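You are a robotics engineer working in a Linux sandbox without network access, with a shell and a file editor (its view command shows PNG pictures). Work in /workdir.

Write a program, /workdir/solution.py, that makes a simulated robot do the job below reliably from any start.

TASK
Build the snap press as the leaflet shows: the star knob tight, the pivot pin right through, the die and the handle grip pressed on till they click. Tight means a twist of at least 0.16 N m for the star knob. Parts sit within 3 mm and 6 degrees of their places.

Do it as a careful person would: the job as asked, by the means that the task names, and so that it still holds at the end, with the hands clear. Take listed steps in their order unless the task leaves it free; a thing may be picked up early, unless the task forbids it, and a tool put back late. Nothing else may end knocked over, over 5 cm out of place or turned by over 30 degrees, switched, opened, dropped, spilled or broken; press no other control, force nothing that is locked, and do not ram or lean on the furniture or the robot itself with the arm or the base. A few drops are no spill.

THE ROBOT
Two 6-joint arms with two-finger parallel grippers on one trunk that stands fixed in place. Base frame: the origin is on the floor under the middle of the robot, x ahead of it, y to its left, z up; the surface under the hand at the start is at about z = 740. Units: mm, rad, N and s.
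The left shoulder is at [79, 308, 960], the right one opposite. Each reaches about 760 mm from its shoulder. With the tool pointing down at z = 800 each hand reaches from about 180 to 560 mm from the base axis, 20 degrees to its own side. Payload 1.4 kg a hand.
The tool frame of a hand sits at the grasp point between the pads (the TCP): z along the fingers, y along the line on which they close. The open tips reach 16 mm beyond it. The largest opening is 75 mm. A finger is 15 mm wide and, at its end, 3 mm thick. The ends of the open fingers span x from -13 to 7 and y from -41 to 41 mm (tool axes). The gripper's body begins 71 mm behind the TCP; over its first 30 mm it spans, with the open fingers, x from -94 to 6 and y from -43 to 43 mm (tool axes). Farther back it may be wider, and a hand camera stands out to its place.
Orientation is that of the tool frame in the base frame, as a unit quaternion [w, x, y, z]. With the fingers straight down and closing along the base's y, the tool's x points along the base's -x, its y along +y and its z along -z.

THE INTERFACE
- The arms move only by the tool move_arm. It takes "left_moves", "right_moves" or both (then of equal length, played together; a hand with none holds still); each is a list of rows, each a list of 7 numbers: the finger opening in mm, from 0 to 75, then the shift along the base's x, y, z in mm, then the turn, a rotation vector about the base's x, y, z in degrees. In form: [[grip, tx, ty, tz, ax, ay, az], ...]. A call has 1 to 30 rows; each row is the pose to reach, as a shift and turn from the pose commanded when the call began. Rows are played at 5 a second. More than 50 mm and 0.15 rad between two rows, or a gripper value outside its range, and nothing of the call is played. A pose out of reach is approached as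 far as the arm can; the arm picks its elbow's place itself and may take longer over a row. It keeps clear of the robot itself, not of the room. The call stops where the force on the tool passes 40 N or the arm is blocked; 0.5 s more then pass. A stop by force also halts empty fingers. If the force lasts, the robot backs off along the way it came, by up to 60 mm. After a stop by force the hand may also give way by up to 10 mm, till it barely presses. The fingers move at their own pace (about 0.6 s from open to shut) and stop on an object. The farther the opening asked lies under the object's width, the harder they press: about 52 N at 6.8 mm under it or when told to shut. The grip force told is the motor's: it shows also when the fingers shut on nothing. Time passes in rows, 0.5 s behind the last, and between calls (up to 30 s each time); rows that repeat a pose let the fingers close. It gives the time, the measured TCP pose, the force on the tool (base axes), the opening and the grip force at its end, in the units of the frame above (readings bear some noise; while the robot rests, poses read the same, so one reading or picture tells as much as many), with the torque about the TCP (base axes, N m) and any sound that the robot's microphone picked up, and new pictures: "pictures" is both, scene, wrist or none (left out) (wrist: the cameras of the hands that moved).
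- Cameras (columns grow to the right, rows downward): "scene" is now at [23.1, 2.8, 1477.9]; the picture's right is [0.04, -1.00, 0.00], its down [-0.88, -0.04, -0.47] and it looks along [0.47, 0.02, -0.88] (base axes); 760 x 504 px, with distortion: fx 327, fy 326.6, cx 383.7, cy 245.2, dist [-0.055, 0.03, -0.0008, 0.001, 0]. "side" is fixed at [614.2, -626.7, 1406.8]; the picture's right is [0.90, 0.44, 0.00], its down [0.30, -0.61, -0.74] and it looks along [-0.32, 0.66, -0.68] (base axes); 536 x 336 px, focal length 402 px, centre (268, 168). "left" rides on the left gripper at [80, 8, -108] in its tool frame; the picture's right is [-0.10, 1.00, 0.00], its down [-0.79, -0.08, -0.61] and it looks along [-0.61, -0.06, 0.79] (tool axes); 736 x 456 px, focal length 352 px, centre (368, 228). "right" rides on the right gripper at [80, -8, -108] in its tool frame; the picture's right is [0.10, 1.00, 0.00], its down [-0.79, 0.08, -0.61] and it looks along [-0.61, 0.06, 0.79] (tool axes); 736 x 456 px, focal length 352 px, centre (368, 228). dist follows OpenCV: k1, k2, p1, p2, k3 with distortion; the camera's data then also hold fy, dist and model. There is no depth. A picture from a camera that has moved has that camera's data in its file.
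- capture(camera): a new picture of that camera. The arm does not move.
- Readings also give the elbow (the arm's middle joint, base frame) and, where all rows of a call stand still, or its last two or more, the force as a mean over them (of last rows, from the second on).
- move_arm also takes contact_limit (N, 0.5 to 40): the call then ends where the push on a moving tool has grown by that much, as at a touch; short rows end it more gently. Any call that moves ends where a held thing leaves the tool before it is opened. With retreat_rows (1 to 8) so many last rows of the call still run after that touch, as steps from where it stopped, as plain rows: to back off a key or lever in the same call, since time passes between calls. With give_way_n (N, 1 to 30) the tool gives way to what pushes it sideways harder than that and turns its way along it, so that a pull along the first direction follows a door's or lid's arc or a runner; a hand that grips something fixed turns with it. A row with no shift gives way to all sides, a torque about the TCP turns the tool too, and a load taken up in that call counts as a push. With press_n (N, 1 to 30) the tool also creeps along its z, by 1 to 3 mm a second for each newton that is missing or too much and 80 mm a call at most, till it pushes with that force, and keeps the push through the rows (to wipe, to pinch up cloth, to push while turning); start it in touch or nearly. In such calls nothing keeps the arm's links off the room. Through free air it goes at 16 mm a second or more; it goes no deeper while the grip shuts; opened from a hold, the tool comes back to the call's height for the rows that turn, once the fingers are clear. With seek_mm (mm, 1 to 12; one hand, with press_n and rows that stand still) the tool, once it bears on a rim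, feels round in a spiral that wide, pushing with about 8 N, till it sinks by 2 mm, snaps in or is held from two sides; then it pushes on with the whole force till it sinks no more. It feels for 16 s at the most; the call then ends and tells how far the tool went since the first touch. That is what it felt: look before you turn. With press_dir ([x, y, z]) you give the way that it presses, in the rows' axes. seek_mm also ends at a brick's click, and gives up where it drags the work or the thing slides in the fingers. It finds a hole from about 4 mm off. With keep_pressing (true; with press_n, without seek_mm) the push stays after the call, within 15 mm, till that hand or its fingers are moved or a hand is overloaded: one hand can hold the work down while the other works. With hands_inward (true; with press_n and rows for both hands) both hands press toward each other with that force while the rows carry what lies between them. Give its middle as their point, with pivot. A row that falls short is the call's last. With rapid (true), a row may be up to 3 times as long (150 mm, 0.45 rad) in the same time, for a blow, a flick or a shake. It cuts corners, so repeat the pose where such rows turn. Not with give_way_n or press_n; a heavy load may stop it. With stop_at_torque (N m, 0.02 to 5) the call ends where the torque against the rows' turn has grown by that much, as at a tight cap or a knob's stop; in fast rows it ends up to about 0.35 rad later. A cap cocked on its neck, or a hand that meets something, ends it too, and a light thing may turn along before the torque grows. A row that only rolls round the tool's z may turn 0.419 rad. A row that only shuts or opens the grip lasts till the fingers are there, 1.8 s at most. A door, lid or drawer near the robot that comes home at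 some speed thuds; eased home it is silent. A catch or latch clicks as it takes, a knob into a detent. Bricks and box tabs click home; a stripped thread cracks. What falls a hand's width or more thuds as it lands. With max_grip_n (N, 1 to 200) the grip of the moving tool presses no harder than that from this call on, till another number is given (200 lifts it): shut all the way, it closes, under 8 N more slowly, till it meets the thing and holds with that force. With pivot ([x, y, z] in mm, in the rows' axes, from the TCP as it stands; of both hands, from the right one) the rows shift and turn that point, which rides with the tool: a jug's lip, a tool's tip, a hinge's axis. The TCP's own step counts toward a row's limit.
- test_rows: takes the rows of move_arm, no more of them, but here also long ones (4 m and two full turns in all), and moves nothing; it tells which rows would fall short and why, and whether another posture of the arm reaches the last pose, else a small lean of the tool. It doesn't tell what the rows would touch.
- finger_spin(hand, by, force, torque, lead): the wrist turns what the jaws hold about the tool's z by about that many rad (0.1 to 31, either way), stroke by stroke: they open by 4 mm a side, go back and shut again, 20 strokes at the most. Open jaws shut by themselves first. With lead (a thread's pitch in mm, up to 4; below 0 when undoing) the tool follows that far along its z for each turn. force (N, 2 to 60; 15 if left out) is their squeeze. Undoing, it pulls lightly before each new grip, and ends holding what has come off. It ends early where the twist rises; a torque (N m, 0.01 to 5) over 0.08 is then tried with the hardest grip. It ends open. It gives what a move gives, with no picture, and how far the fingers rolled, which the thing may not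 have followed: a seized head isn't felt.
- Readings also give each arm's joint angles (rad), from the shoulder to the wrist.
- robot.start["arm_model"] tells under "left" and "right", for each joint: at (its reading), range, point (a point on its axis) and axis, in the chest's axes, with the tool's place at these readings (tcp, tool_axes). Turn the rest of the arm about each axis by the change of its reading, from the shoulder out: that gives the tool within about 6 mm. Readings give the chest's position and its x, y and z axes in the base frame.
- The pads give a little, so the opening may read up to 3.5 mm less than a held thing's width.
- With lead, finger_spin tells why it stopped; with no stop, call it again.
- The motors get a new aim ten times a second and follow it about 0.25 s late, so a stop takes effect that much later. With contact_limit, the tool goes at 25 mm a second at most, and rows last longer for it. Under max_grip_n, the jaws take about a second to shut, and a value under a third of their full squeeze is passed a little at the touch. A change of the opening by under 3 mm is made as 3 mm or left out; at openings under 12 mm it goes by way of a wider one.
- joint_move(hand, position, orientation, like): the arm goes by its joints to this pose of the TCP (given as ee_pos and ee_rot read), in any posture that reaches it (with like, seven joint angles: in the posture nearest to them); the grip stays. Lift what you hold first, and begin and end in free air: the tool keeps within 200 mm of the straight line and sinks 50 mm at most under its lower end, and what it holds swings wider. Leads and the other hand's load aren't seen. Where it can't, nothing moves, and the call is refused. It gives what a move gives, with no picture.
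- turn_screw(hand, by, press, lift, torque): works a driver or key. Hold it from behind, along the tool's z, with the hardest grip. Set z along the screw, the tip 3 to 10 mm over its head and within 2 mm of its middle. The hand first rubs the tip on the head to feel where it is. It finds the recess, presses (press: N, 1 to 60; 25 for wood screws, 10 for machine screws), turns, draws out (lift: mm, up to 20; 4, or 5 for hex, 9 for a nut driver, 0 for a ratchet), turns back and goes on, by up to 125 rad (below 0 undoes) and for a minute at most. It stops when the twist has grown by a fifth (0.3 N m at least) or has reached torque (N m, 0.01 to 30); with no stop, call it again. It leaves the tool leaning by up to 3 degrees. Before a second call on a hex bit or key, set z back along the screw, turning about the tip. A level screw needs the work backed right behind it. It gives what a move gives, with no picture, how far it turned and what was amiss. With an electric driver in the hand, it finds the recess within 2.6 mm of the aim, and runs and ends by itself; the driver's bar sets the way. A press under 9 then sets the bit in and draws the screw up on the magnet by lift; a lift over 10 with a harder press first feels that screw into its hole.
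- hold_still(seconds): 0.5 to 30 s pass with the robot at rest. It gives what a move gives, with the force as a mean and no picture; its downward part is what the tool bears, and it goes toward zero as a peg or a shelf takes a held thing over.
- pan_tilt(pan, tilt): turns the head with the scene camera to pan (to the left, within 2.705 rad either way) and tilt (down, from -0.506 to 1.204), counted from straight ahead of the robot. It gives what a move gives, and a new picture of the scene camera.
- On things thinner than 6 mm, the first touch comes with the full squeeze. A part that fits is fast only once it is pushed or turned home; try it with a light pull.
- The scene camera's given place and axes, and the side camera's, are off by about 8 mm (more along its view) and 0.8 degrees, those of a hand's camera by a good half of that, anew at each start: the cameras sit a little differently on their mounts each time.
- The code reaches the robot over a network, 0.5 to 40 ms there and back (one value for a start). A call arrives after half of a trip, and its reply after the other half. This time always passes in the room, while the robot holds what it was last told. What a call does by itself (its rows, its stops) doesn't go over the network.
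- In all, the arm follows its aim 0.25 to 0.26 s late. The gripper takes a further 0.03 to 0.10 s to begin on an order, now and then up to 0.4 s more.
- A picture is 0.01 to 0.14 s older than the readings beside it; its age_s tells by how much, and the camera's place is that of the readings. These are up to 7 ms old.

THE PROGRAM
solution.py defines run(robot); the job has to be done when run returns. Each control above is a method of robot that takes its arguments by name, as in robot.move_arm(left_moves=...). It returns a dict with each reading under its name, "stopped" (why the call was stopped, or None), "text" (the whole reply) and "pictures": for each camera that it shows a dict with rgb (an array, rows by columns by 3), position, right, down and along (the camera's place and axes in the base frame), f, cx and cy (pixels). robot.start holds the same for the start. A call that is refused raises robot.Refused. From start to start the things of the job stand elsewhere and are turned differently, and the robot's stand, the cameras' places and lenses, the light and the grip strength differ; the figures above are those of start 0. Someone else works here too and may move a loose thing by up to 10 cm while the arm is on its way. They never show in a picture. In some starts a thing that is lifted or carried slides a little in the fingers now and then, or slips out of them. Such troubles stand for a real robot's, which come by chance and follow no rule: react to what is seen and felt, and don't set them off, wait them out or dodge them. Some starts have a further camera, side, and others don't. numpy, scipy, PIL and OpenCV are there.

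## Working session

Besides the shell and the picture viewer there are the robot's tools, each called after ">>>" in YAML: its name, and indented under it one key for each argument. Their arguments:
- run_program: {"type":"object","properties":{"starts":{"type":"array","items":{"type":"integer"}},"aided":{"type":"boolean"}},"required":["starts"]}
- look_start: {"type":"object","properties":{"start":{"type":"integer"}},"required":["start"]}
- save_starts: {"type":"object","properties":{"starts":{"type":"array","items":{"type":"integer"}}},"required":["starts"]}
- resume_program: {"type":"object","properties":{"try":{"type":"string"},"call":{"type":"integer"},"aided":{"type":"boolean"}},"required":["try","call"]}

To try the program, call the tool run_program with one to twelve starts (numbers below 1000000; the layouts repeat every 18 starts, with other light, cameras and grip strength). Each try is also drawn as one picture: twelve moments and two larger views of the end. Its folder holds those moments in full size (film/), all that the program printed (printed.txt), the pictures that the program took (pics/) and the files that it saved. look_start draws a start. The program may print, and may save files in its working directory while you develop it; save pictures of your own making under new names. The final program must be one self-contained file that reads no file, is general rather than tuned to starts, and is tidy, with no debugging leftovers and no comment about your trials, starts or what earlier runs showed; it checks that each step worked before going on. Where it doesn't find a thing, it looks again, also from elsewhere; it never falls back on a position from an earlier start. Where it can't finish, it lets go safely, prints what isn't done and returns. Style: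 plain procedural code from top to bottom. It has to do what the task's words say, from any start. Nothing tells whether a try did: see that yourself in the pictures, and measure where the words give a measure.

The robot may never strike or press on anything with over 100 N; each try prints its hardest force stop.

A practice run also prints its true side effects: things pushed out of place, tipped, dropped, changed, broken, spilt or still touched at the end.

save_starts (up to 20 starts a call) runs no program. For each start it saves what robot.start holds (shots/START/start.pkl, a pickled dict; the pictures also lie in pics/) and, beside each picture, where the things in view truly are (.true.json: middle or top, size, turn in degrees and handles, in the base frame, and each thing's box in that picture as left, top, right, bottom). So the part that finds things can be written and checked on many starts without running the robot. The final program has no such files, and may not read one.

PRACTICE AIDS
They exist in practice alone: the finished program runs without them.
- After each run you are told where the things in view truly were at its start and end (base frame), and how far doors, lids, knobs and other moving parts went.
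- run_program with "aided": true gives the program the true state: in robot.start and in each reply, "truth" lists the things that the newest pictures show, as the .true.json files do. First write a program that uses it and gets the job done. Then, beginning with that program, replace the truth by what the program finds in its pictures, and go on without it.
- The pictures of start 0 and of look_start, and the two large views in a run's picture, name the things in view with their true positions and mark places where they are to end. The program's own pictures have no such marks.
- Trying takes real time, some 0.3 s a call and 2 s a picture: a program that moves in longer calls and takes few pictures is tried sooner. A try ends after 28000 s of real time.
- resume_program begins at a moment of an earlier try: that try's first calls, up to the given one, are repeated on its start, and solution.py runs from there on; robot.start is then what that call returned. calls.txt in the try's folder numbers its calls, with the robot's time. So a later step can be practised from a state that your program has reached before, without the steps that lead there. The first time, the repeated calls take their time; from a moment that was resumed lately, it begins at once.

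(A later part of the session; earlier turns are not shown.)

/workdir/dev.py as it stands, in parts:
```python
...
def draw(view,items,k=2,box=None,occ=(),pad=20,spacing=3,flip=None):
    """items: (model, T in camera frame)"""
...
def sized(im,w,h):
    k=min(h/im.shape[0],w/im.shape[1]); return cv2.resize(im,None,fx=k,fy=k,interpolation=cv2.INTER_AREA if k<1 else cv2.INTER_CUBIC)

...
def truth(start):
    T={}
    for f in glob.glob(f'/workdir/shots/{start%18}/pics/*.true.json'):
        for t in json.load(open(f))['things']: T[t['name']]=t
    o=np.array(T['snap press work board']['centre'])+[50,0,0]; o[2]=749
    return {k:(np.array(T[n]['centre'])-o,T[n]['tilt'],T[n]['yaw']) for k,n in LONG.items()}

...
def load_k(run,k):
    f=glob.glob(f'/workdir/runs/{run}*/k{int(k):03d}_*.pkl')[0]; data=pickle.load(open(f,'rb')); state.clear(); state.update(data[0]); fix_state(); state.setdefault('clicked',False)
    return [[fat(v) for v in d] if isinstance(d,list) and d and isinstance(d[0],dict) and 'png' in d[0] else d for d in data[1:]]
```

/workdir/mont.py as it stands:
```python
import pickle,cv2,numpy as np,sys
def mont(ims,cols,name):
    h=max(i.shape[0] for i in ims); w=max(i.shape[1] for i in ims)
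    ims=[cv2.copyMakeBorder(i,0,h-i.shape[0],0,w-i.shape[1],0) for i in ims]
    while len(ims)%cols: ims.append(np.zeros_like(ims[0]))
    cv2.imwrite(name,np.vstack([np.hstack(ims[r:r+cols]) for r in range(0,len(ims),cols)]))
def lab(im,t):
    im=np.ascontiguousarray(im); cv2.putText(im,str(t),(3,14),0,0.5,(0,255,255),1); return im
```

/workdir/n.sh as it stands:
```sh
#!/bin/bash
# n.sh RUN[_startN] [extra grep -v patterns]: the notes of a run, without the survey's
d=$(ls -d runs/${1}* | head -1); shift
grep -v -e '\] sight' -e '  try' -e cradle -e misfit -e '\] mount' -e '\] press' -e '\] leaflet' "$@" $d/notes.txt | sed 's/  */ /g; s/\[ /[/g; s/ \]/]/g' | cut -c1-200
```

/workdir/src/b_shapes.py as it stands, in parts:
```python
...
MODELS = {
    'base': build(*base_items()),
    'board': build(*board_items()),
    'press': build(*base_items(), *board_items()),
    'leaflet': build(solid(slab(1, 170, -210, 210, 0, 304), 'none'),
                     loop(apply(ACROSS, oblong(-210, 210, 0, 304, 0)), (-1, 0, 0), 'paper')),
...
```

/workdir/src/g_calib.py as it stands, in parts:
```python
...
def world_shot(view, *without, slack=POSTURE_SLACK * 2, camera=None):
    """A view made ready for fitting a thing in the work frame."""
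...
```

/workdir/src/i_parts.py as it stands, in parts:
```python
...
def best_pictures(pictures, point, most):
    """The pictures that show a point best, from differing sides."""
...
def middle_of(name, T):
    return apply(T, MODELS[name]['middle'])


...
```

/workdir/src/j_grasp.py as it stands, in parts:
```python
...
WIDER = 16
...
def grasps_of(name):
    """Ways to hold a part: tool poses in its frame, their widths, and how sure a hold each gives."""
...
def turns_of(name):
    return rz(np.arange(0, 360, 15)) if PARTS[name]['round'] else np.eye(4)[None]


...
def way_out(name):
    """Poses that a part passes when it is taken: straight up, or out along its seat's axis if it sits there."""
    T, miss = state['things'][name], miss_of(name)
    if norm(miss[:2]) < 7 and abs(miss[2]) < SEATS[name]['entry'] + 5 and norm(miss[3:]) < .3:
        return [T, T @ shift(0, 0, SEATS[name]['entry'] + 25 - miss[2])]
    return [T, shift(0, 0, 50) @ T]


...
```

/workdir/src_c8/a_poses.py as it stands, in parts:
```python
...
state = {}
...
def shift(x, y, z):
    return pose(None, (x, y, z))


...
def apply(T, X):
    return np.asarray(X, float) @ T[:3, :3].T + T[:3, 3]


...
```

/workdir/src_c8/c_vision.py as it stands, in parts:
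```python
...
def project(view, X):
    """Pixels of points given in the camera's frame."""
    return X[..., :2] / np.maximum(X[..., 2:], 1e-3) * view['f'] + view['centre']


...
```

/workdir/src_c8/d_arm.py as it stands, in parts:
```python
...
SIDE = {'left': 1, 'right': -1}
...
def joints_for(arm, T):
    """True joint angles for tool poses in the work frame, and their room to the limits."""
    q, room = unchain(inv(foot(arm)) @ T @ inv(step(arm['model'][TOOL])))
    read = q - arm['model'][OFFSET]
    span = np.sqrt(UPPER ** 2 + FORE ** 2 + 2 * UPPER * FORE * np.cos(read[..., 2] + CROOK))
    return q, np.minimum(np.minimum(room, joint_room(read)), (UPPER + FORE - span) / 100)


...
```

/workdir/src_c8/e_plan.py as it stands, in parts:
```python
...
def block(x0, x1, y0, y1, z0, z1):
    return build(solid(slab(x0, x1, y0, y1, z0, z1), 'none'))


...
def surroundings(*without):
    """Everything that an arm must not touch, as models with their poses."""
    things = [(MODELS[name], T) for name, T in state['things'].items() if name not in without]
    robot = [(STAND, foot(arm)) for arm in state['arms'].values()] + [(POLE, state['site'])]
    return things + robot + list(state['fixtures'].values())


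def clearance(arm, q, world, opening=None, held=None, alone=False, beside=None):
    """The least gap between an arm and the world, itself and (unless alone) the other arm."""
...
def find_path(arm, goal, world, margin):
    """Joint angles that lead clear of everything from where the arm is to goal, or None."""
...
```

View /workdir/v/a.png

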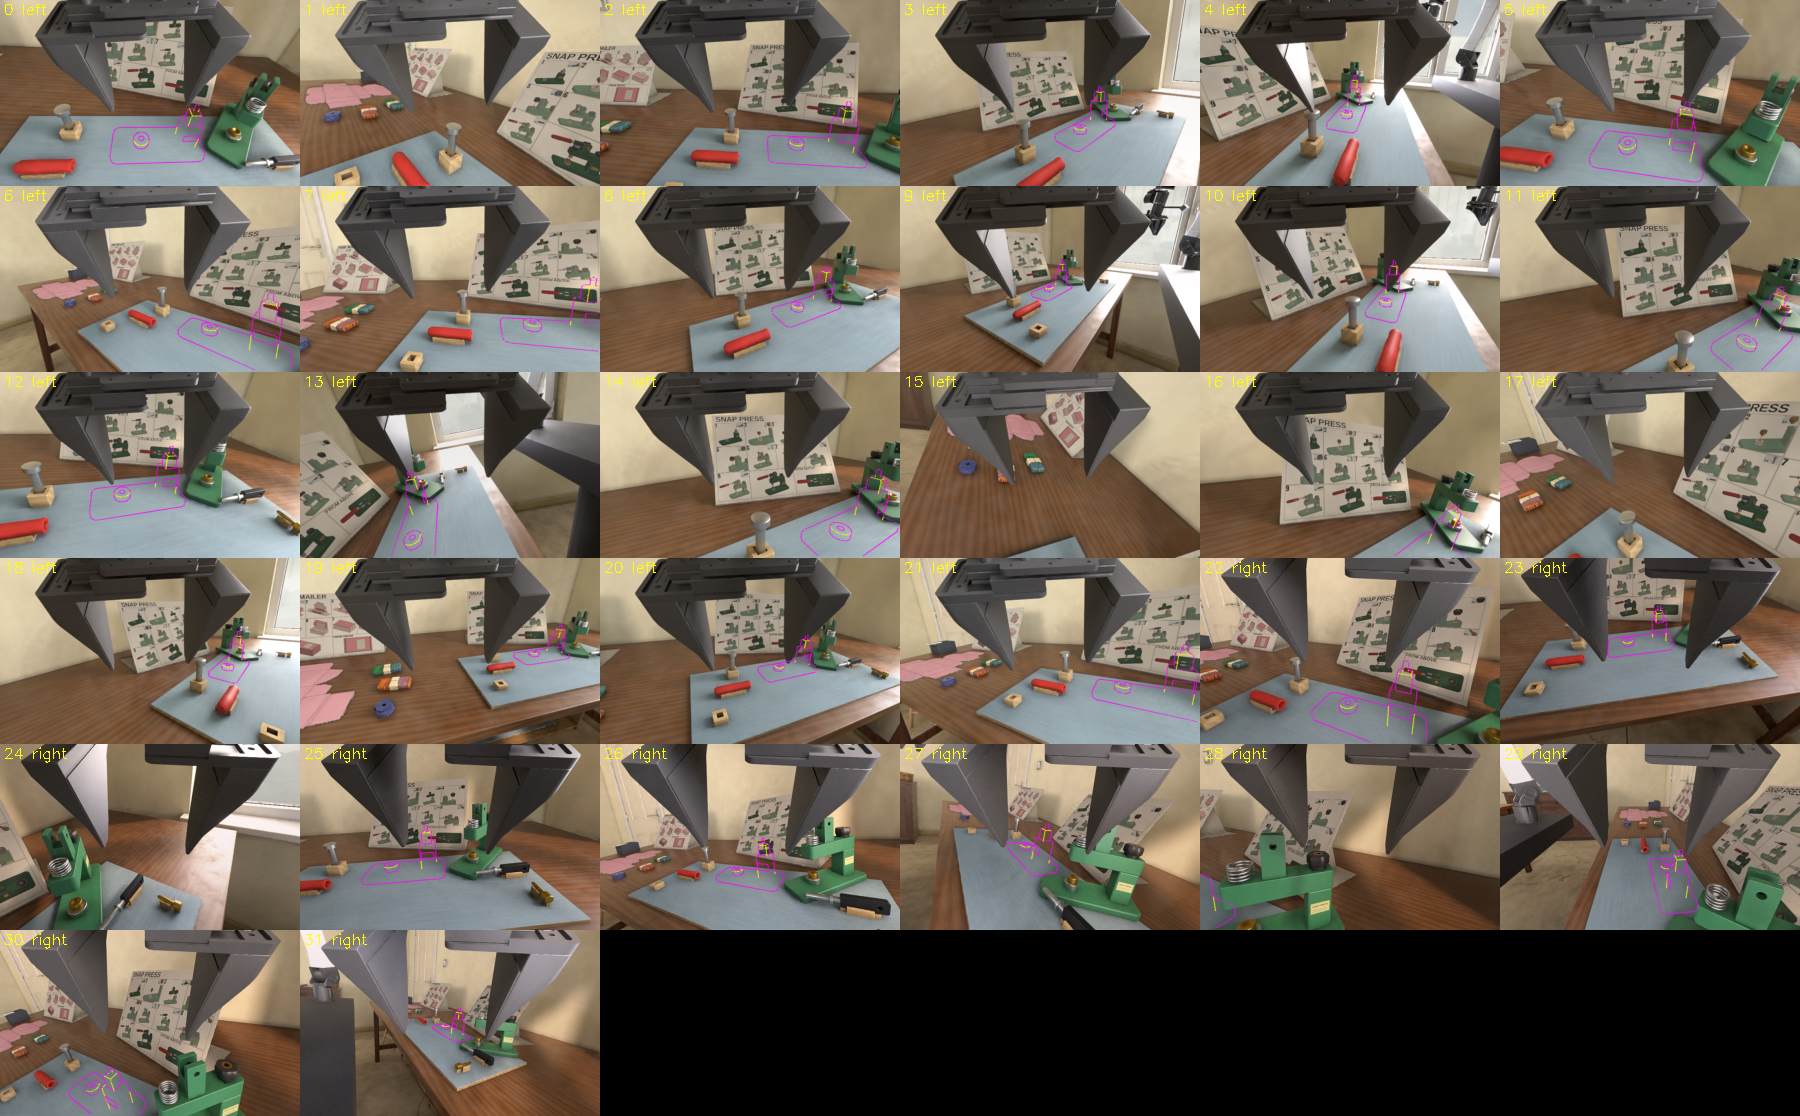

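```bash
cd /workdir; cat > t33.py <<'E'
from dev import *
load_k('042_start99',113)
real=surroundings()
state['fixtures']['unseen'] = block(-300, 2000, -2000, 2000, 0, 100), np.eye(4)
for h,arm in state['arms'].items():
    q = np.array([.75 * SIDE[h], -.2, .25, -.25, 0, 0])
    print(h,'start gap',clearance(arm,arm['q'],surroundings()), 'real',clearance(arm,arm['q'],real))
    path=find_path(arm,q,surroundings(),15)
    print(len(path), min(clearance(arm,np.linspace(a,b,80),real).min() for a,b in zip(path,path[1:])))
    arm['q']=q
E
python3 t33.py; ./n.sh 042_start102 | sed -n '/DONE die/,/DONE head/p' | cut -c1-170
```

```text
left start gap [40.] real [40.]
2 40.0
right start gap [-31.26] real [40.]
3 -4.917169380490566
[98 52] DONE die k019@150 [0.3 0. 0.1 -1. -1.7 0.] True
[98 53] plan head right direct score 0.65 start 1.0 goal 1.0 sure 0.65 w 28.0 lean 49.02 best [1. 1.] [1. 1.]
[101 53] last look head k020@154 0.59 348 [-0.76 0.4 0.02]
[111 53] at grasp [0. -0.3 0.2 -0.2 0.2 0.] [-1.1 -0. 0.3] 27.8
[112 53] hold head k021@166 w 27.8 score 0.5 428 [0.3 -0. -1.4 0.2 0.4 -0.1] F [0.6 -0.6 -4.1]
[113 54] hold head k022@168 w 27.8 score 0.59 430 [0.5 -0.1 -1.5 0.2 -0.2 -0.] F [-1.6 -1.4 -4.6]
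[115 55] watch [132.27 187.53 3.68] own [-121.73 56.54 57.61] 142
[121 55] hold head k023@178 w 27.8 score 0.62 430 [0.5 -0.1 -1.5 0.2 -0.1 -0.1] F [1.4 1.8 -4.4]
[121 55] anchor right 0.7 22 [0.3 -1. 1. 0. -0.1 -0.]
[121 55] anchor left 0.68 101 [0. 1.3 -0.8 0.2 0.1 0.]
[121 55] measure head k024@179 0.6 [419, 161] [0.61 0.58] by [-5.4 0.2 1.8 -0.1 1.1 0.1] seat [-5.1 0.5 49.7 -0.1 1.1 0.2] sd [0.64 0.78 0.33]
[127 55] hold head k025@186 w 27.8 score 0.58 430 [0.5 -0.1 -1.6 0.2 -0.2 -0.] F [-0.3 0.7 -3.4]
[127 55] anchor right 0.68 21 [-0.1 -0.8 0.1 -0. 0. -0.]
[127 55] anchor left 0.68 101 [-0.3 1.3 -0.9 0.2 0.1 -0.]
[127 55] measure head k026@187 0.54 [430, 177] [0.59 0.43] by [3.1 0.1 -1.2 -0. -1.1 -0.3] seat [3.8 0.6 50.3 0.1 -1.2 -0.3] sd [0.65 0.8 0.36]
[132 55] hold head k027@193 w 27.8 score 0.61 430 [0.5 -0.1 -1.6 0.1 -0.1 -0.1] F [0.4 1. -3.2]
[132 56] anchor right 0.73 22 [-0.1 -0.4 0.3 0.1 -0. -0.]
[132 56] anchor left 0.65 103 [-0.3 1.4 -0.8 0.2 0.1 -0.]
[132 56] measure head k028@194 0.56 [430, 177] [0.62 0.44] by [0.1 -0. -0.3 -0. -0. -0.] seat [1. 1.7 50.9 0.5 -0.2 -0.] sd [0.64 0.78 0.35]
[134 56] hold head k029@197 w 27.8 score 0.61 431 [0.5 -0.1 -1.6 0.1 -0.2 -0.] F [-3.79 -5.41 -4.4]
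[134 56] anchor right 0.58 13 [-0.9 0.4 -0.2 0. -0. 0.]
[134 56] anchor left 0.66 92 [-0.2 1.3 -1. 0.2 0. -0.]
[134 56] measure head k030@198 0.62 [430, 176] [0.61 0.64] by [0.5 -0.8 0.4 -0. 0.1 0.] seat [0.1 0.3 38. 0.1 0.1 0.1] sd [0.66 0.78 0.35]
[134 56] hold head k031@199 w 27.8 score 0.6 429 [0.5 -0.1 -1.6 0.2 -0.1 -0.1] F [-3.79 -5.41 -4.4]
[136 57] watch [-166.47 92.69 -56.33] own [132.73 189.48 -0.61] 128
[136 57] anchor right 0.56 14 [-0.6 1. 0.3 0. -0.1 0.]
[136 57] anchor left 0.66 92 [-0.2 1.3 -1. 0.2 0. -0.]
[136 57] anchor left 0.56 332 [-2.8 1. -0.9 0.1 0.1 0.2]
[136 58] measure head k032@204 0.55 [429, 171, 245] [0.6 0.61 0.43] by [0.3 1. -0.3 -0.1 -0.4 -0.1] seat [0.7 -0.1 37.6 -0.2 -0.3 -0.1] sd [0.33 0.26 0.21]
[136 58] feed [0.7 -0.1 37.6 -0.2 -0.3 -0.1] trails 8.15 f -2.4 F [-1. -0.6 -3.6] w 27.8 19
[137 58] feed [1.1 -0.6 36.2 -0.2 -0.3 -0.1] trails 8.15 f -1.95 F [0.6 1.8 -2.1] w 27.8 19
[138 58] feed [0.3 -0.5 33.7 -0.1 -0.2 -0.2] trails 5.25 f -0.8 F [-2.9 -2.8 -5.1] w 27.8 19
[139 58] feed [-0.1 0.4 30.9 0.1 0.2 0.1] trails 4.92 f -0.8 F [-0.4 0.5 -3.2] w 27.8 19
[140 58] feed [-0.7 0.5 27.8 -0.1 0.3 0.1] trails 4.92 f -1.05 F [0.1 -0.4 -2.9] w 27.8 19
[141 58] feed [-0.3 0.2 23.6 0.1 0.1 0.1] trails 4.92 f -1.73 F [-0.5 0.5 -3.5] w 27.8 19
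[142 58] feed [0. -0.1 22.2 0.2 0.1 0.] trails 4.92 f -1.28 F [1.9 2.6 -2.9] w 27.8 19
[143 58] feed [-0.6 0.2 18.1 0.2 -0. 0.1] trails 4.92 f -0.92 F [0.5 0.6 -3.2] w 27.8 19
[144 58] feed [-0.6 1.1 11.7 0.3 -0. 0.1] trails 4.92 f -1.46 F [-4.79 -3.91 -3.8] w 27.8 19
[145 58] feed [0.5 0.1 10.7 0.3 -0.1 0.] trails 4.92 f 0.13 F [-0.7 0.3 -1.9] w 27.8 19
[146 58] feed [-0.4 0.8 6.6 0.5 -0.2 -0.1] trails 4.92 f 0.49 F [0.5 0.1 -1.7] w 27.8 19
[147 58] feed [-0.5 1.2 1.1 0.7 -0.1 -0.4] trails 4.92 f 0.3 F [-0.7 -0.1 -2.3] w 27.8 19
[148 58] feed [0.1 0.7 -0.1 0.6 -0.1 -0.4] trails 4.92 f 1.81 F [-0. 0.5 -0.2] w 27.8 19
[149 58] feed [0.2 -0.5 -0.5 0.4 -0.3 -0.6] trails 4.92 f 3.64 F [-4.79 -3.61 0.5] w 27.8 19
[150 58] feed [0.2 0.4 -0.3 0.4 -0.5 -0.6] trails 4.92 f 5.71 F [-0.5 2.2 4.] w 27.8 19
[152 58] eased [0.9 -0.8 0.3 0. -0.4 -0.7] [-5.09 -3.71 -3.6]
[152 58] hold head k033@221 w 27.8 score 0.59 382 [0.4 -0.1 -1.7 0.2 0.1 -0.] F [-5.09 -3.71 -3.6]
[152 58] anchor right 0.46 34 [-1.2 -0.8 -0.8 0.1 0.1 0.1]
[152 58] anchor left 0.51 275 [-2.8 1.2 -0.7 0.2 0.2 0.3]
[152 58] measure head k034@222 0.53 [392, 178] [0.58 0.43] by [0.1 0.2 -0.1 0. 0.1 0.2] seat [1. -0.6 0.3 0.1 -0.3 -0.6] sd [0.61 0.33 0.34]
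[155 58] anchor left 0.51 281 [-2.6 1.2 -0.7 0.2 0.2 0.4]
[155 58] anchor right 0.66 25 [0.4 0.1 1. 0.2 -0.1 -0.]
[155 58] measure head k035@227 0.49 [218, 345] [0.37 0.58] by [7.8 -2. 3.7 -0.4 -3.2 -1.2] seat [8.4 -2.2 3.9 -0.5 -3.5 -1.8] sd [0.55 0.31 0.31]
[158 60] watch [42.56 15.46 141.35] own [-175.71 48.79 -68.32] 286
[160 61] TEXT ['stopped in row 6 (right hand): the held thing left the tool; the commanded pose is now the measured one'] {}
[160 61] STOP right stopped in row 6 (right hand): the held thing left the tool; the commanded pose is now the measured one [] [1.2 1.6 -1.4] [0.74 0.58 -0.24 -0.6 -0.41 
[161 61] watch [-118.2 -77.91 83.93] own [42.29 16.11 142.7] 1396
[161 61] anchor left 0.12 110 [-4.6 2. -2.7 0.2 0.3 -0.]
[161 61] anchor right 0.2 71 [-1.2 3.3 -0.7 0.7 0.5 0.2]
[161 61] measure head k036@237 0.1 [225, 260] [0.08 0.12] by [-8.3 2.5 -4.3 0.6 3.8 1.7] seat [0.4 0.6 -1. 0.2 0.3 -0.] sd [1.03 1.05 0.97]
[163 62] watch [-109.58 77.61 115.98] own [42.53 16.46 142.41] 967
[165 62] watch [1.88 -26.74 154.71] own [-109.45 74.27 114.68] 1204
[165 63] anchor left 0.3 19 [-2.9 0.1 -0.3 0.1 -0. -0.3]
[165 63] anchor right 0.15 123 [-3.4 0.2 -0.1 -0.1 -0.3 0.2]
[165 63] measure head k037@245 0.11 [247, 148] [0.08 0.16] by [-6. 1.6 -4.2 2.4 0.7 0.7] seat [2.6 -0.4 -0.7 1.9 -2.8 -1.] sd [1.21 1.12 1.07]
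[167 64] watch [60.2 159.75 93.61] own [-109.37 74.52 114.69] 1189
[169 65] watch [-124.83 -9.72 126.51] own [62.56 163.5 94.53] 1295
[169 65] anchor left 0.14 9 [-4.1 2.4 -1.9 0.2 0.4 -0.3]
[169 65] anchor right 0.26 74 [1.3 -2.4 1. 0.2 0.1 0.]
[169 65] measure head k038@253 0.14 [220, 258] [0.09 0.19] by [-12.7 3. -0.4 1. 5.7 -0.9] seat [-4.2 1.3 2.6 0.7 2.2 -2.6] sd [1.15 1.09 1.07]
[169 65] SETBACK the head is not in its seat k039@253
[171 65] anchor None 0.77 220 [-0.2 0. -0.3 0. 0. 0.]
[171 65] base k040@256 27.63 0.46 0.27 [-12.6 0.3 -0. -0. -0. 8.]
[185 75] at seat head 0.62 902 [-1.2 -0.7 0.5 -1.4 0. 0.1]
[185 75] again head k041@280 0.62 [-12.33 -10.52 127.87]
[185 75] plan head left direct score 1.0 start 1.0 goal 1.0 sure 1.0 w 38.0 lean 68.27 best [1. 1.] [1. 1.]
[187 76] last look head k042@283 0.69 186 [0.3 -0.32 -0.14]
[193 76] at grasp [1.2 0.3 0.5 -0.2 0.3 -0.2] [-1. 0.1 0.4] 37.8
[194 76] slid? 0.25 0.41 [-4.7 -0.3 -4.2 0.6 -5.2 0.4]
[194 76] hold head k043@291 w 37.8 score 0.41 168 [0. -0. 0. 0. 0. -0.] F [5.1 -1.19 -5.8]
[195 77] slid? 0.32 0.35 [0.4 0.1 0. -0.3 -0.1 0.3]
[195 77] hold head k044@293 w 37.8 score 0.32 156 [0.4 0.1 -0. -0.2 -0.1 0.2] F [-0.7 0.9 -5.1]
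[197 79] watch [-100.04 5.1 181.02] own [-22.56 188.85 -4.43] 1415
[201 80] slid? 0.3 0.32 [0.3 0.3 0.2 -0.4 -0.1 0.3]
[201 80] hold head k045@301 w 37.8 score 0.3 157 [0.3 0.2 0.2 -0.3 -0.1 0.3] F [-2.2 -0.2 -5.4]
[201 80] anchor left 0.54 105 [0.3 0.3 -0.4 0. -0.1 -0.]
[201 80] anchor right 0.57 92 [-1.4 0.6 -0.2 0.2 0.1 0.1]
[201 82] slid2? 0.29 0.22 0.47 0.27 [5.2 0.3 2. -0.4 5.5 -0.1]
[201 82] measure head k046@302 0.47 [162, 184] [0.27 0.66] by [0.7 2.3 -10.3 5.4 0.1 0.5] seat [0.5 2.5 38.8 5.6 0.1 0.4] sd [0.34 0.48 0.41]
[207 83] slid? 0.22 0.3 [-12.5 0.3 -0.1 0.5 -8.3 1.]
[207 83] hold head k047@309 w 37.8 score 0.3 150 [0. 0. 0. -0. -0. -0.] F [-2.3 -0.3 -4.1]
[207 83] anchor left 0.54 91 [0.7 0.1 -1.1 0. -0.2 -0.]
[207 83] anchor right 0.46 139 [-1.6 0.3 -0.2 0. 0.2 0.2]
[207 85] slid2? 0.16 0.06 0.4 0.13 [12.9 -0.1 -1.2 -0.2 8.1 -0.7]
[207 85] measure head k048@310 0.4 [176, 182] [0.13 0.67] by [-0.4 9.8 -17.8 8.1 0.8 0.4] seat [-0.6 0.7 51.2 -0.1 -0.1 -0.3] sd [0.37 0.44 0.43]
[208 85] SETBACK the cameras do not show the head in the hand k049@311
[210 85] anchor None 0.8 220 [-0.3 -0.1 -0.2 0. 0.1 0.]
[210 85] base k050@314 1.18 0.64 0.64 [-0.6 -0.3 -0. 0. -0. -0.3]
[210 88] SETBACK there is no place to put the head down k051@314
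[210 91] SETBACK there is no place to put the head down k052@314
[210 94] SETBACK there is no place to put the head down k053@314
[210 97] SETBACK there is no place to put the head down k054@314
[211 98] slid? 0.34 0.36 [-9.3 -0.5 -3.6 0.1 -8.7 0.4]
[211 98] hold head k055@316 w 37.8 score 0.34 156 [-9.6 -0.2 -3. -0.3 -8.4 0.4] F [-0.5 -0.3 -1.4]
[213 99] watch [-147.52 -4.09 92.97] own [-25.58 195.6 -2.97] 1407
[215 99] bears left [1. -0.9 3.3 0.6 -0.4 0.2] [3.1 -0.29 -2.2]
[216 101] slid? 0.32 0.39 [-3.7 -0.5 -2.5 -0.1 -4.8 -0.3]
[216 101] hold head k056@323 w 37.8 score 0.39 178 [0. 0. 0. 0. 0. 0.] F [4.2 -0.49 -5.]
[216 101] anchor left 0.59 104 [0.4 0.4 0.2 -0. -0. 0.]
[216 101] anchor right 0.64 84 [-0.7 0.1 -0.2 0.1 -0. -0.]
[216 103] slid2? 0.19 0.11 0.48 0.18 [3.4 0.4 1.7 -0.4 4. -0.]
[216 103] measure head k057@324 0.48 [160, 212] [0.18 0.71] by [0.4 1.1 -7.7 4. -0.1 0.4] seat [-2.3 6.3 32.3 6.5 0.6 -0.3] sd [0.4 0.32 0.36]
[218 104] slid? 0.24 0.29 [-11.1 0.2 1.6 0.6 -6. 0.9]
[218 104] hold head k058@327 w 37.8 score 0.24 168 [-0.2 -0. 0.8 -0.1 0.1 0.] F [4.1 -1.19 -5.2]
[218 104] anchor left 0.54 95 [0.3 -0.1 -0.4 -0. -0.2 -0.1]
[218 104] anchor right 0.73 105 [-0.9 -0.1 -0.3 -0. -0. 0.1]
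[218 106] slid2? 0.47 0.25 0.47 0.25 [0.2 0. 0.4 0. -0. -0.]
[218 106] measure head k059@328 0.47 [169, 213] [0.25 0.65] by [0.7 0.3 0.2 -0. 0.2 0.1] seat [1.1 -0. 50.5 -0.1 0. 0.1] sd [0.41 0.3 0.31]
[221 107] slid? 0.23 0.28 [-11.2 0.2 1.7 0.7 -6. 0.8]
[221 107] hold head k060@332 w 37.8 score 0.23 166 [-0.1 -0.1 0.7 -0. 0.2 -0.] F [-0.3 0.7 -3.8]
[221 107] anchor left 0.6 98 [-0.4 -0.3 -0.6 0.1 -0. -0.1]
[221 107] anchor right 0.72 86 [-0.8 0. -0.3 0. -0. -0.1]
[221 109] slid2? 0.5 0.24 0.5 0.24 [0.1 -0. 0.5 0. 0. -0.1]
[221 109] measure head k061@333 0.5 [166, 210] [0.24 0.73] by [0.3 0.3 0.3 -0.1 -0.1 0.] seat [1. 0.1 37.8 -0.2 0. 0.] sd [0.39 0.3 0.32]
[221 111] slid? 0.23 0.33 [-6.5 -0.2 -3.2 0.1 -7.2 0.2]
[221 111] hold head k062@334 w 37.8 score 0.33 160 [0. 0. 0. 0. -0. -0.] F [-0.3 0.7 -3.8]
[223 112] watch [6.34 -115.6 79.7] own [-148.18 -3.76 77.09] 1523
[223 112] anchor left 0.57 107 [-0.4 -0. -0.5 0.1 -0.1 -0.1]
[223 112] anchor right 0.57 104 [-0.7 -0. -0.3 0.1 -0. -0.1]
[223 112] anchor right 0.37 102 [-1.3 -1.3 -0.2 1. -0.1 0.]
[223 116] slid2? 0.2 0.07 0.51 0.22 [6.8 -0.2 0.9 0. 6.7 -0.1]
[223 116] measure head k063@339 0.51 [166, 208, 254] [0.22 0.72 0.54] by [0.4 5. -12.1 6.6 0.3 0.1] seat [0.6 1.4 39.2 -0.7 0.1 -0.1] sd [0.23 0.25 0.26]
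[223 116] feed [0.6 1.4 39.2 -0.7 0.1 -0.1] trails 6.21 f -2.4 F [-0.2 -0.68 -3.3] w 37.8 19
[224 116] feed [0.3 1.3 38.9 -0.6 -0.1 -0.2] trails 6.21 f -1.52 F [-1.21 0.77 -6.5] w 37.8 19
[225 116] feed [0.5 1.4 37.8 -0.4 0. -0.1] trails 6.21 f -0.95 F [3.79 -0.32 -4.3] w 37.8 19
[226 116] feed [2.5 0.8 36.9 -0.3 -0.5 0.2] trails 6.21 f -0.29 F [0.3 -0.04 -2.8] w 37.8 19
[227 116] feed [-0.6 0.3 33.5 0.1 -0.1 0.1] trails 6.57 f -0.8 F [0.22 1.58 -5.2] w 37.8 19
[228 116] feed [-1.2 0.6 29.3 0.3 0.3 0.1] trails 4.86 f -0.8 F [0.92 0.07 -3.3] w 37.8 19
[229 116] feed [-0.3 0.2 28.6 0.2 0.1 0.1] trails 4.86 f -0.08 F [-0.49 2.29 -2.3] w 37.8 19
[230 116] feed [-0.7 0. 28.5 -0. 0.1 -0.1] trails 4.86 f 0.86 F [-5.41 2.47 -2.3] w 37.8 19
[231 116] feed [-0.2 0.3 27. 0.1 -0. 0.] trails 4.86 f 1.27 F [-1.58 2.44 0.9] w 37.8 19
[232 116] feed [-0.1 0.1 26.7 -0.2 -0.1 -0.] trails 4.86 f 2.14 F [-2.13 2.11 0.7] w 37.8 19
[233 116] feed [-0.2 0. 26.8 -0.2 -0.1 -0.] trails 4.86 f 2.19 F [-1.47 3.23 -0.4] w 37.8 18
[234 116] feed [-0.8 -0.3 26.6 -0.4 0.1 -0.2] trails 4.86 f 2.12 F [-1.18 3.9 0.1] w 37.8 17
[235 116] feed [-0.9 -0.4 26.8 -0.4 0.1 -0.3] trails 4.86 f 2.19 F [-2.48 1.05 -1.6] w 37.8 16
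[236 116] feed [-0.8 -0.3 26.9 -0.5 0.1 -0.3] trails 4.86 f 2.23 F [0.02 1.61 0.7] w 37.8 15
[237 116] feed [-0.9 -0.5 26.7 -0.6 -0.2 -0.3] trails 4.86 f 2.15 F [0.35 1.77 0.5] w 37.8 14
[238 116] feed [-0.9 -0.5 26.6 -0.6 -0.2 -0.3] trails 4.86 f 2.13 F [0. 2.93 -0.3] w 37.8 13
[239 116] feed [-0.8 -0.5 26.6 -0.6 -0.2 -0.2] trails 4.86 f 2.12 F [-1.44 2.72 -1.1] w 37.8 12
[240 116] feed [-0.8 -0.5 26.3 -0.5 0.2 -0.2] trails 4.86 f 2.01 F [-2.98 3.24 -0.5] w 37.8 11
[241 116] feed [-1.2 -0.7 26.7 -0.5 0.5 -0.4] trails 4.86 f 2.16 F [-2.51 2.27 -2.3] w 37.8 10
[242 116] feed [-1.1 -0.5 26.5 -0.4 0.5 -0.4] trails 4.86 f 2.06 F [-2.56 3.38 -0.5] w 37.8 9
[243 116] feed [-0.6 0. 26.5 -0.4 0.5 -0.3] trails 4.86 f 2.07 F [-3.48 2.6 -1.6] w 37.8 8
[244 116] feed [-0.5 0.2 26.6 -0.5 0.4 -0.3] trails 4.86 f 2.1 F [-0.17 0.93 -0.7] w 37.8 7
[245 116] feed [-0.6 -0.1 26.7 -0.6 0.1 -0.3] trails 4.86 f 2.14 F [0.45 0.34 -1.2] w 37.8 6
[246 116] feed [-1.1 1.3 22.7 -0.3 -0.2 0.1] trails 4.86 f 0.56 F [1.29 -0.89 -3.3] w 37.8 5
[247 116] feed [-0.4 1.6 17. -0. -0.3 0.2] trails 4.86 f 0.29 F [-3.28 0.35 -2.9] w 37.8 5
[248 116] feed [-0.1 2.1 12. 0.4 -0.3 0.4] trails 4.86 f 0.27 F [1.02 -1.35 -2.5] w 37.8 5
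[249 116] feed [0.3 2.4 6.8 0.4 -0.4 0.4] trails 4.86 f 0.19 F [-0.62 -0.12 -2.7] w 37.8 5
[250 116] feed [-0.2 1.8 2. 0.4 -0.4 0.3] trails 4.86 f 0.28 F [-1.9 0.87 -3.9] w 37.8 5
[251 116] feed [0.1 1.5 1.4 0.2 -0.4 0.2] trails 4.86 f 2.04 F [-0.05 1.82 0.2] w 37.8 5
[252 116] feed [-0.4 1.4 0.8 -0.1 -0.7 0.2] trails 4.86 f 3.78 F [-3.93 2.26 1.1] w 37.8 5
[253 116] feed [-0.3 1.4 -0.1 0. -0.3 0.2] trails 4.86 f 5.43 F [-2.28 1.02 1.8] w 37.8 5
[255 116] eased [-0.8 0.8 1.8 -0.3 -0.4 -0.1] [0.1 0.69 -4.2]
[255 117] slid? 0.36 0.35 [0.1 0.1 2. 0.1 0.2 -0.]
[255 117] hold head k064@372 w 37.8 score 0.36 152 [0.1 0. 2. 0.1 0.2 -0.] F [-0. 0.7 -4.2]
[255 117] anchor left 0.46 118 [-0.9 -0.8 -0.5 0. -0.1 0.1]
[255 117] anchor right 0.68 58 [-1.6 -0.3 0.7 0. 0.1 0.1]
[255 117] measure head k065@373 0.48 [152, 192] [0.37 0.59] by [0.6 -1.6 -1.5 0.5 -0.1 -0.1] seat [-0.3 -0.8 0.3 0.2 -0.5 -0.2] sd [0.25 0.63 0.4]
[258 118] anchor left 0.48 65 [-0.3 -0. -0.4 0.1 -0. -0.]
[258 118] anchor right 0.7 60 [-1.6 -0.3 0.7 0. 0.1 0.1]
[258 118] measure head k066@378 0.65 [197, 192] [0.65 0.65] by [0.2 -1.2 0.1 -1.5 0.1 0.3] seat [0.1 -1.2 0.4 -1.1 -0.4 -0.1] sd [0.29 0.79 0.53]
[258 118] DONE head k067@378 [0.1 -1.2 0.4 -1.1 -0.4 -0.1] False
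```

```bash
cd /workdir; python3 vk.py 042_start102 34,35 head -f
```

```text
(no output)
```

View /workdir/v/a.png

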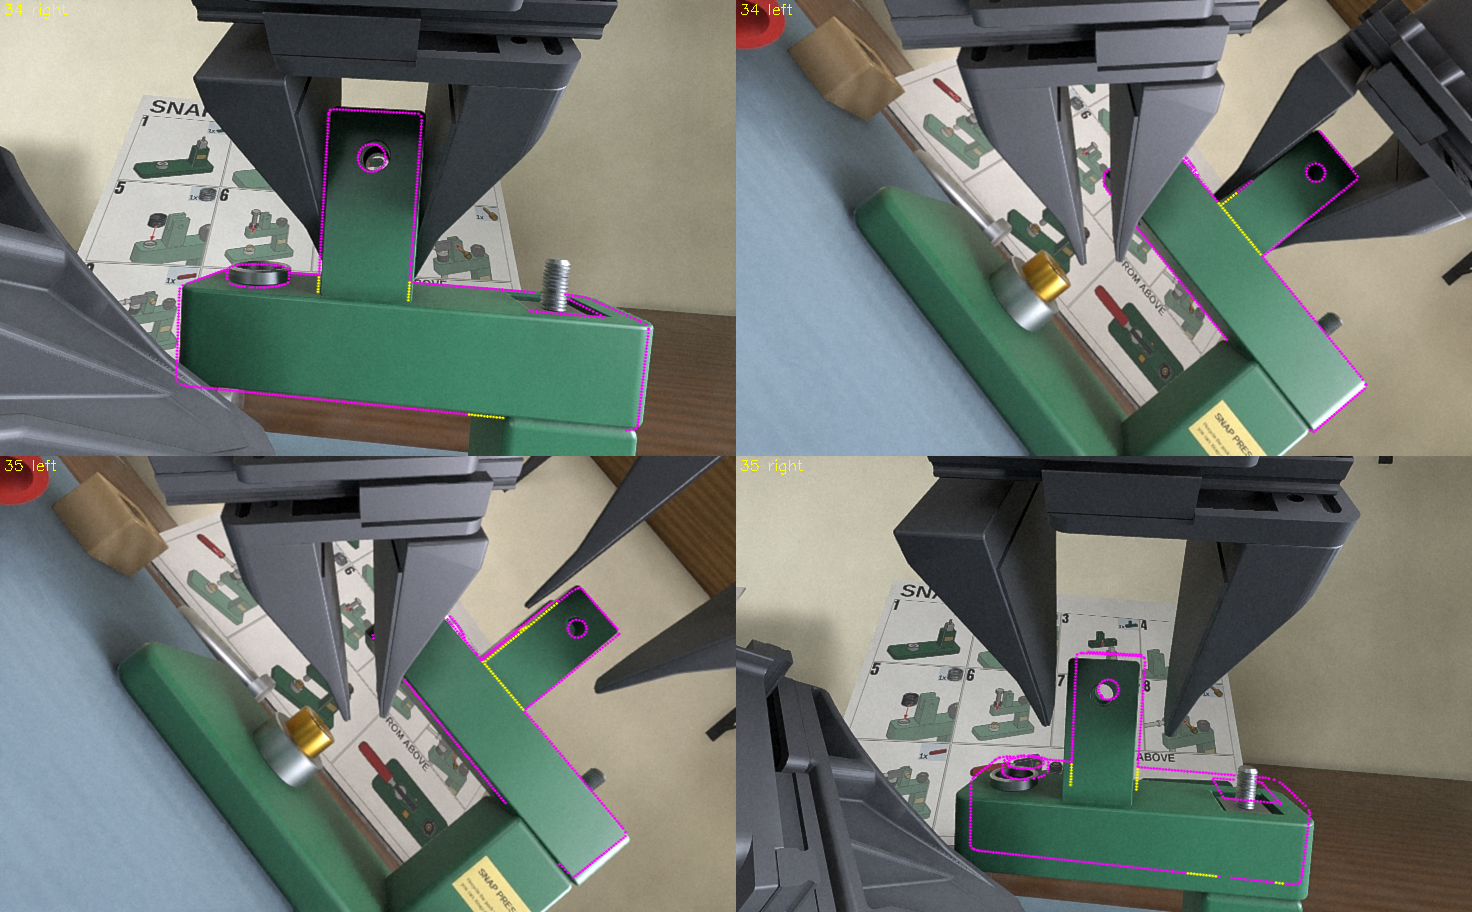

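```bash
cd /workdir; cat > t34.py <<'E'
from dev import *
import sys
views=load_k(sys.argv[1],1)[0]; name=sys.argv[2]
T=state['things'][name]; print(T.round(2), middle_of(name,T)); print('leaflet', state['things']['leaflet'].round(2))
pics=best_pictures([world_shot(v,name) for v in views], middle_of(name,T), 6)
ims=[]
for p in pics:
    v=p['view']; c=project(v,apply(p['look'],middle_of(name,T))); r=130
    ims.append(lab(sized(draw(v,[(MODELS[name],p['look']@T)],k=2,box=(max(c[0]-r,0),max(c[1]-r,0),c[0]+r,c[1]+r),occ=p['others']),450,450),v.get('hand','scene')))
mont(ims,3,'v/a.png')
E
python3 t34.py 042_start102 ram; cat t16.py
```

```text
[[  0.34   0.94   0.06  98.8 ]
 [ -0.07   0.09  -0.99 176.5 ]
 [ -0.94   0.33   0.1   -1.85]
 [  0.     0.     0.     1.  ]] [101.34 131.79   2.5 ]
leaflet [[  0.86  -0.16   0.49 161.25]
 [  0.13   0.99   0.08  58.22]
 [ -0.5    0.     0.87  -8.95]
 [  0.     0.     0.     1.  ]]
from dev import *
import dev,sys
np.set_printoptions(precision=2,suppress=True,linewidth=200)
t0=time.time()
for n in SEATS: G,w,s=grasps_of(n); print(n,len(G),np.unique(w,return_counts=True),s.max().round(2),round(time.time()-t0,1))
for r in sys.argv[1].split(','):
    load_state(r)
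    print('layout',r,inv(state['site'])[:3,3].round())
    for name in (sys.argv[2].split(',') if len(sys.argv)>2 else SEATS):
        for other in list(SEATS)[:list(SEATS).index(name)]: state['things'][other]=seat_of(other)
        for k in range(4):
            t0=time.time()
            try: arm,G,w,T,place=plan_carry(name)
            except Setback as e: print('   FAIL',e); break
            if time.time()-t0>6: print('   time',round(time.time()-t0))
            if place is None: break
            state['things'][name]=place
```

View /workdir/v/a.png

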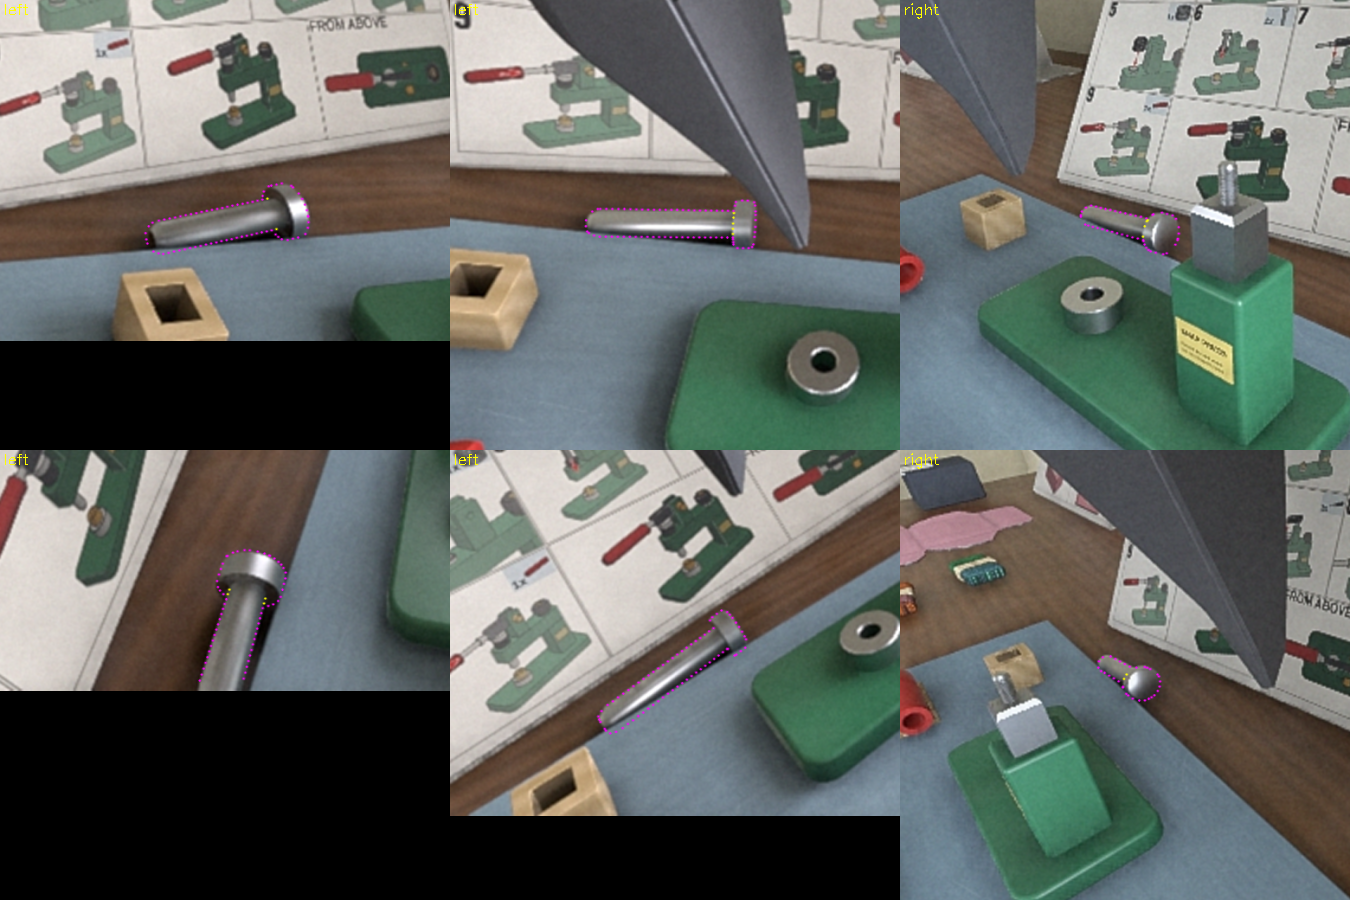

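```bash
cd /workdir; cat > t35.py <<'E'
from dev import *
import sys
np.set_printoptions(precision=2,suppress=True,linewidth=200)
print(truth(12)['ram'], truth(16)['ram'], truth(9)['ram'], truth(10)['ram'])
load_k('042_start102',101)
name='ram'; G,widths,sure=grasps_of(name); print(len(G), np.unique(widths,return_counts=True))
way=way_out(name)
for arm in state['arms'].values():
    T = turns_of(name)[:, None] @ G
    tools = np.array([P @ T for P in way] + [way[0] @ T @ shift(0, 0, -back) for back in (0, 15, 45)])
    opened = np.r_[np.zeros(len(way)), [WIDER] * 3][:, None]
    q, room = joints_for(arm, tools); room=room.min(0)
    i,j=np.nonzero((room>.04)&(tools[0,...,2,2]<.2))
    print(arm['hand'],len(i))
    if not len(i): continue
    W={n:[(MODELS[n],P)] for n,P in state['things'].items() if n!=name}; W.update({'f'+str(n):[f] for n,f in state['fixtures'].items()})
    gaps={n:clearance(arm,q[:,i,j].reshape(-1,6),w,widths[j]+opened,alone=True).reshape(len(tools),-1).min(0) for n,w in W.items()}
    tot=np.min(list(gaps.values()),0)
    for k in np.argsort(-tot)[:12]:
        print(round(tot[k],1),'w',widths[j[k]],'sure',round(sure[j[k]],2),'room',round(room[i[k],j[k]],2),'z',tools[0,i[k],j[k],:3,2],'y',tools[0,i[k],j[k],:3,1],{n:round(g[k],1) for n,g in gaps.items() if g[k]<8})
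E
python3 t35.py; ls states
```

```text
(array([101., 132.,   2.]), 85, -2.0) (array([-161.,  369.,    2.]), 85, 45.0) (array([ 88., -65.,  45.]), 0, -128.0) (array([-153.,   63.,   45.]), 0, 153.0)
236 (array([16.2, 29. ]), array([ 64, 172]))
left 781
-1.7 w 29.0 sure 0.28 room 0.08 z [ 0.08  0.01 -1.  ] y [-0.99 -0.06 -0.08] {'ftable': np.float64(7.3), 'fboard': np.float64(-1.7)}
-2.3 w 29.0 sure 0.35 room 0.33 z [ 0.1  -0.49 -0.87] y [-0.99 -0.06 -0.08] {'board': np.float64(0.3), 'ftable': np.float64(6.7), 'fboard': np.float64(-2.3)}
-2.7 w 29.0 sure 0.29 room 0.21 z [ 0.09 -0.2  -0.98] y [-0.99 -0.06 -0.08] {'ftable': np.float64(6.3), 'fboard': np.float64(-2.7)}
-2.7 w 16.2 sure 0.32 room 0.2 z [ 0.09 -0.11 -0.99] y [-0.99 -0.06 -0.08] {'ftable': np.float64(6.3), 'fboard': np.float64(-2.7)}
-3.2 w 16.2 sure 0.42 room 0.25 z [ 0.09 -0.22 -0.97] y [-0.99 -0.06 -0.08] {'ftable': np.float64(5.8), 'fboard': np.float64(-3.2)}
-3.5 w 16.2 sure 0.52 room 0.24 z [ 0.09 -0.21 -0.97] y [-0.99 -0.06 -0.08] {'ftable': np.float64(5.5), 'fboard': np.float64(-3.5)}
-3.7 w 29.0 sure 0.4 room 0.3 z [ 0.1  -0.4  -0.91] y [-0.99 -0.06 -0.08] {'board': np.float64(5.6), 'ftable': np.float64(5.3), 'fboard': np.float64(-3.7)}
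-3.7 w 29.0 sure 0.3 room 0.19 z [ 0.1  -0.47 -0.88] y [0.99 0.06 0.08] {'ftable': np.float64(5.3), 'fboard': np.float64(-3.7)}
-3.7 w 29.0 sure 0.36 room 0.19 z [ 0.1  -0.46 -0.88] y [0.99 0.06 0.08] {'ftable': np.float64(5.3), 'fboard': np.float64(-3.7)}
-3.7 w 29.0 sure 0.41 room 0.3 z [ 0.1  -0.4  -0.91] y [-0.99 -0.06 -0.08] {'board': np.float64(5.8), 'ftable': np.float64(5.3), 'fboard': np.float64(-3.7)}
-3.9 w 29.0 sure 0.28 room 0.23 z [ 0.1  -0.52 -0.85] y [0.99 0.06 0.08] {'ftable': np.float64(5.1), 'fboard': np.float64(-3.9)}
-4.1 w 29.0 sure 0.39 room 0.18 z [ 0.09 -0.16 -0.98] y [-0.99 -0.06 -0.08] {'ftable': np.float64(4.9), 'fboard': np.float64(-4.1)}
right 419
-18.0 w 29.0 sure 0.42 room 0.08 z [ 0.47  0.44 -0.76] y [0.82 0.1  0.57] {'base': np.float64(-4.3), 'knob': np.float64(-18.0), 'head': np.float64(-13.3), 'ftable': np.float64(-7.1), 'fboard': np.float64(-7.2)}
-18.1 w 29.0 sure 0.43 room 0.08 z [ 0.48  0.43 -0.77] y [0.82 0.1  0.57] {'base': np.float64(-3.7), 'knob': np.float64(-18.1), 'head': np.float64(-13.7), 'ftable': np.float64(-10.3), 'fboard': np.float64(-7.8)}
-18.4 w 29.0 sure 0.43 room 0.08 z [ 0.47  0.43 -0.77] y [0.82 0.1  0.57] {'base': np.float64(-4.1), 'knob': np.float64(-18.4), 'head': np.float64(-13.7), 'ftable': np.float64(-9.1), 'fboard': np.float64(-8.7)}
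-19.1 w 29.0 sure 0.42 room 0.09 z [ 0.47  0.45 -0.76] y [0.82 0.1  0.57] {'base': np.float64(-5.6), 'knob': np.float64(-19.1), 'head': np.float64(-13.4), 'ftable': np.float64(-6.2), 'fboard': np.float64(-6.6)}
-19.5 w 29.0 sure 0.31 room 0.07 z [ 0.5   0.37 -0.79] y [0.82 0.1  0.57] {'base': np.float64(4.2), 'knob': np.float64(-8.8), 'head': np.float64(-19.5), 'ftable': np.float64(-4.5), 'fboard': np.float64(-6.9)}
-20.2 w 29.0 sure 0.32 room 0.17 z [ 0.31  0.76 -0.58] y [-0.82 -0.1  -0.57] {'base': np.float64(-3.0), 'spring': np.float64(-12.3), 'knob': np.float64(-17.0), 'head': np.float64(-20.2), 'ftable': np.float64(-7.0), 'fboard': np.float64(-6.8)}
-20.3 w 16.2 sure 0.58 room 0.08 z [ 0.84  0.31 -0.44] y [-0.42 -0.11 -0.9 ] {'base': np.float64(-20.3), 'die': np.float64(2.9), 'spring': np.float64(-6.4), 'head': np.float64(-15.3), 'ftable': np.float64(-7.7), 'fboard': np.float64(-8.9)}
-20.3 w 29.0 sure 0.4 room 0.18 z [ 0.3   0.76 -0.58] y [-0.82 -0.1  -0.57] {'base': np.float64(-4.1), 'spring': np.float64(-12.4), 'knob': np.float64(-17.8), 'head': np.float64(-20.3), 'ftable': np.float64(-6.8), 'fboard': np.float64(-6.7)}
-20.7 w 29.0 sure 0.26 room 0.21 z [ 0.3   0.76 -0.57] y [-0.82 -0.1  -0.57] {'base': np.float64(-4.9), 'spring': np.float64(-13.5), 'knob': np.float64(-18.1), 'head': np.float64(-20.7), 'ftable': np.float64(-5.3), 'fboard': np.float64(-6.4)}
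-21.2 w 16.2 sure 0.51 room 0.06 z [ 0.85  0.29 -0.44] y [-0.42 -0.11 -0.9 ] {'base': np.float64(-21.2), 'die': np.float64(6.1), 'spring': np.float64(-6.9), 'head': np.float64(-16.4), 'grip': np.float64(6.5), 'ftable': np.float64(-7.3), 'fboard': np.float64(-8.6)}
-21.3 w 29.0 sure 0.39 room 0.1 z [ 0.87  0.23 -0.44] y [-0.42 -0.11 -0.9 ] {'base': np.float64(-19.5), 'die': np.float64(-2.2), 'spring': np.float64(-11.8), 'knob': np.float64(3.5), 'head': np.float64(-21.3), 'ftable': np.float64(-10.8), 'fboard': np.float64(-11.9)}
-21.3 w 29.0 sure 0.35 room 0.09 z [ 0.46  0.47 -0.75] y [0.82 0.1  0.57] {'base': np.float64(-8.0), 'knob': np.float64(-21.3), 'head': np.float64(-13.9), 'ftable': np.float64(-5.1), 'fboard': np.float64(-7.3)}
0.pkl
1.pkl
10.pkl
11.pkl
12.pkl
13.pkl
15.pkl
16.pkl
2.pkl
3.pkl
4.pkl
5.pkl
6.pkl
7.pkl
8.pkl
9.pkl
```

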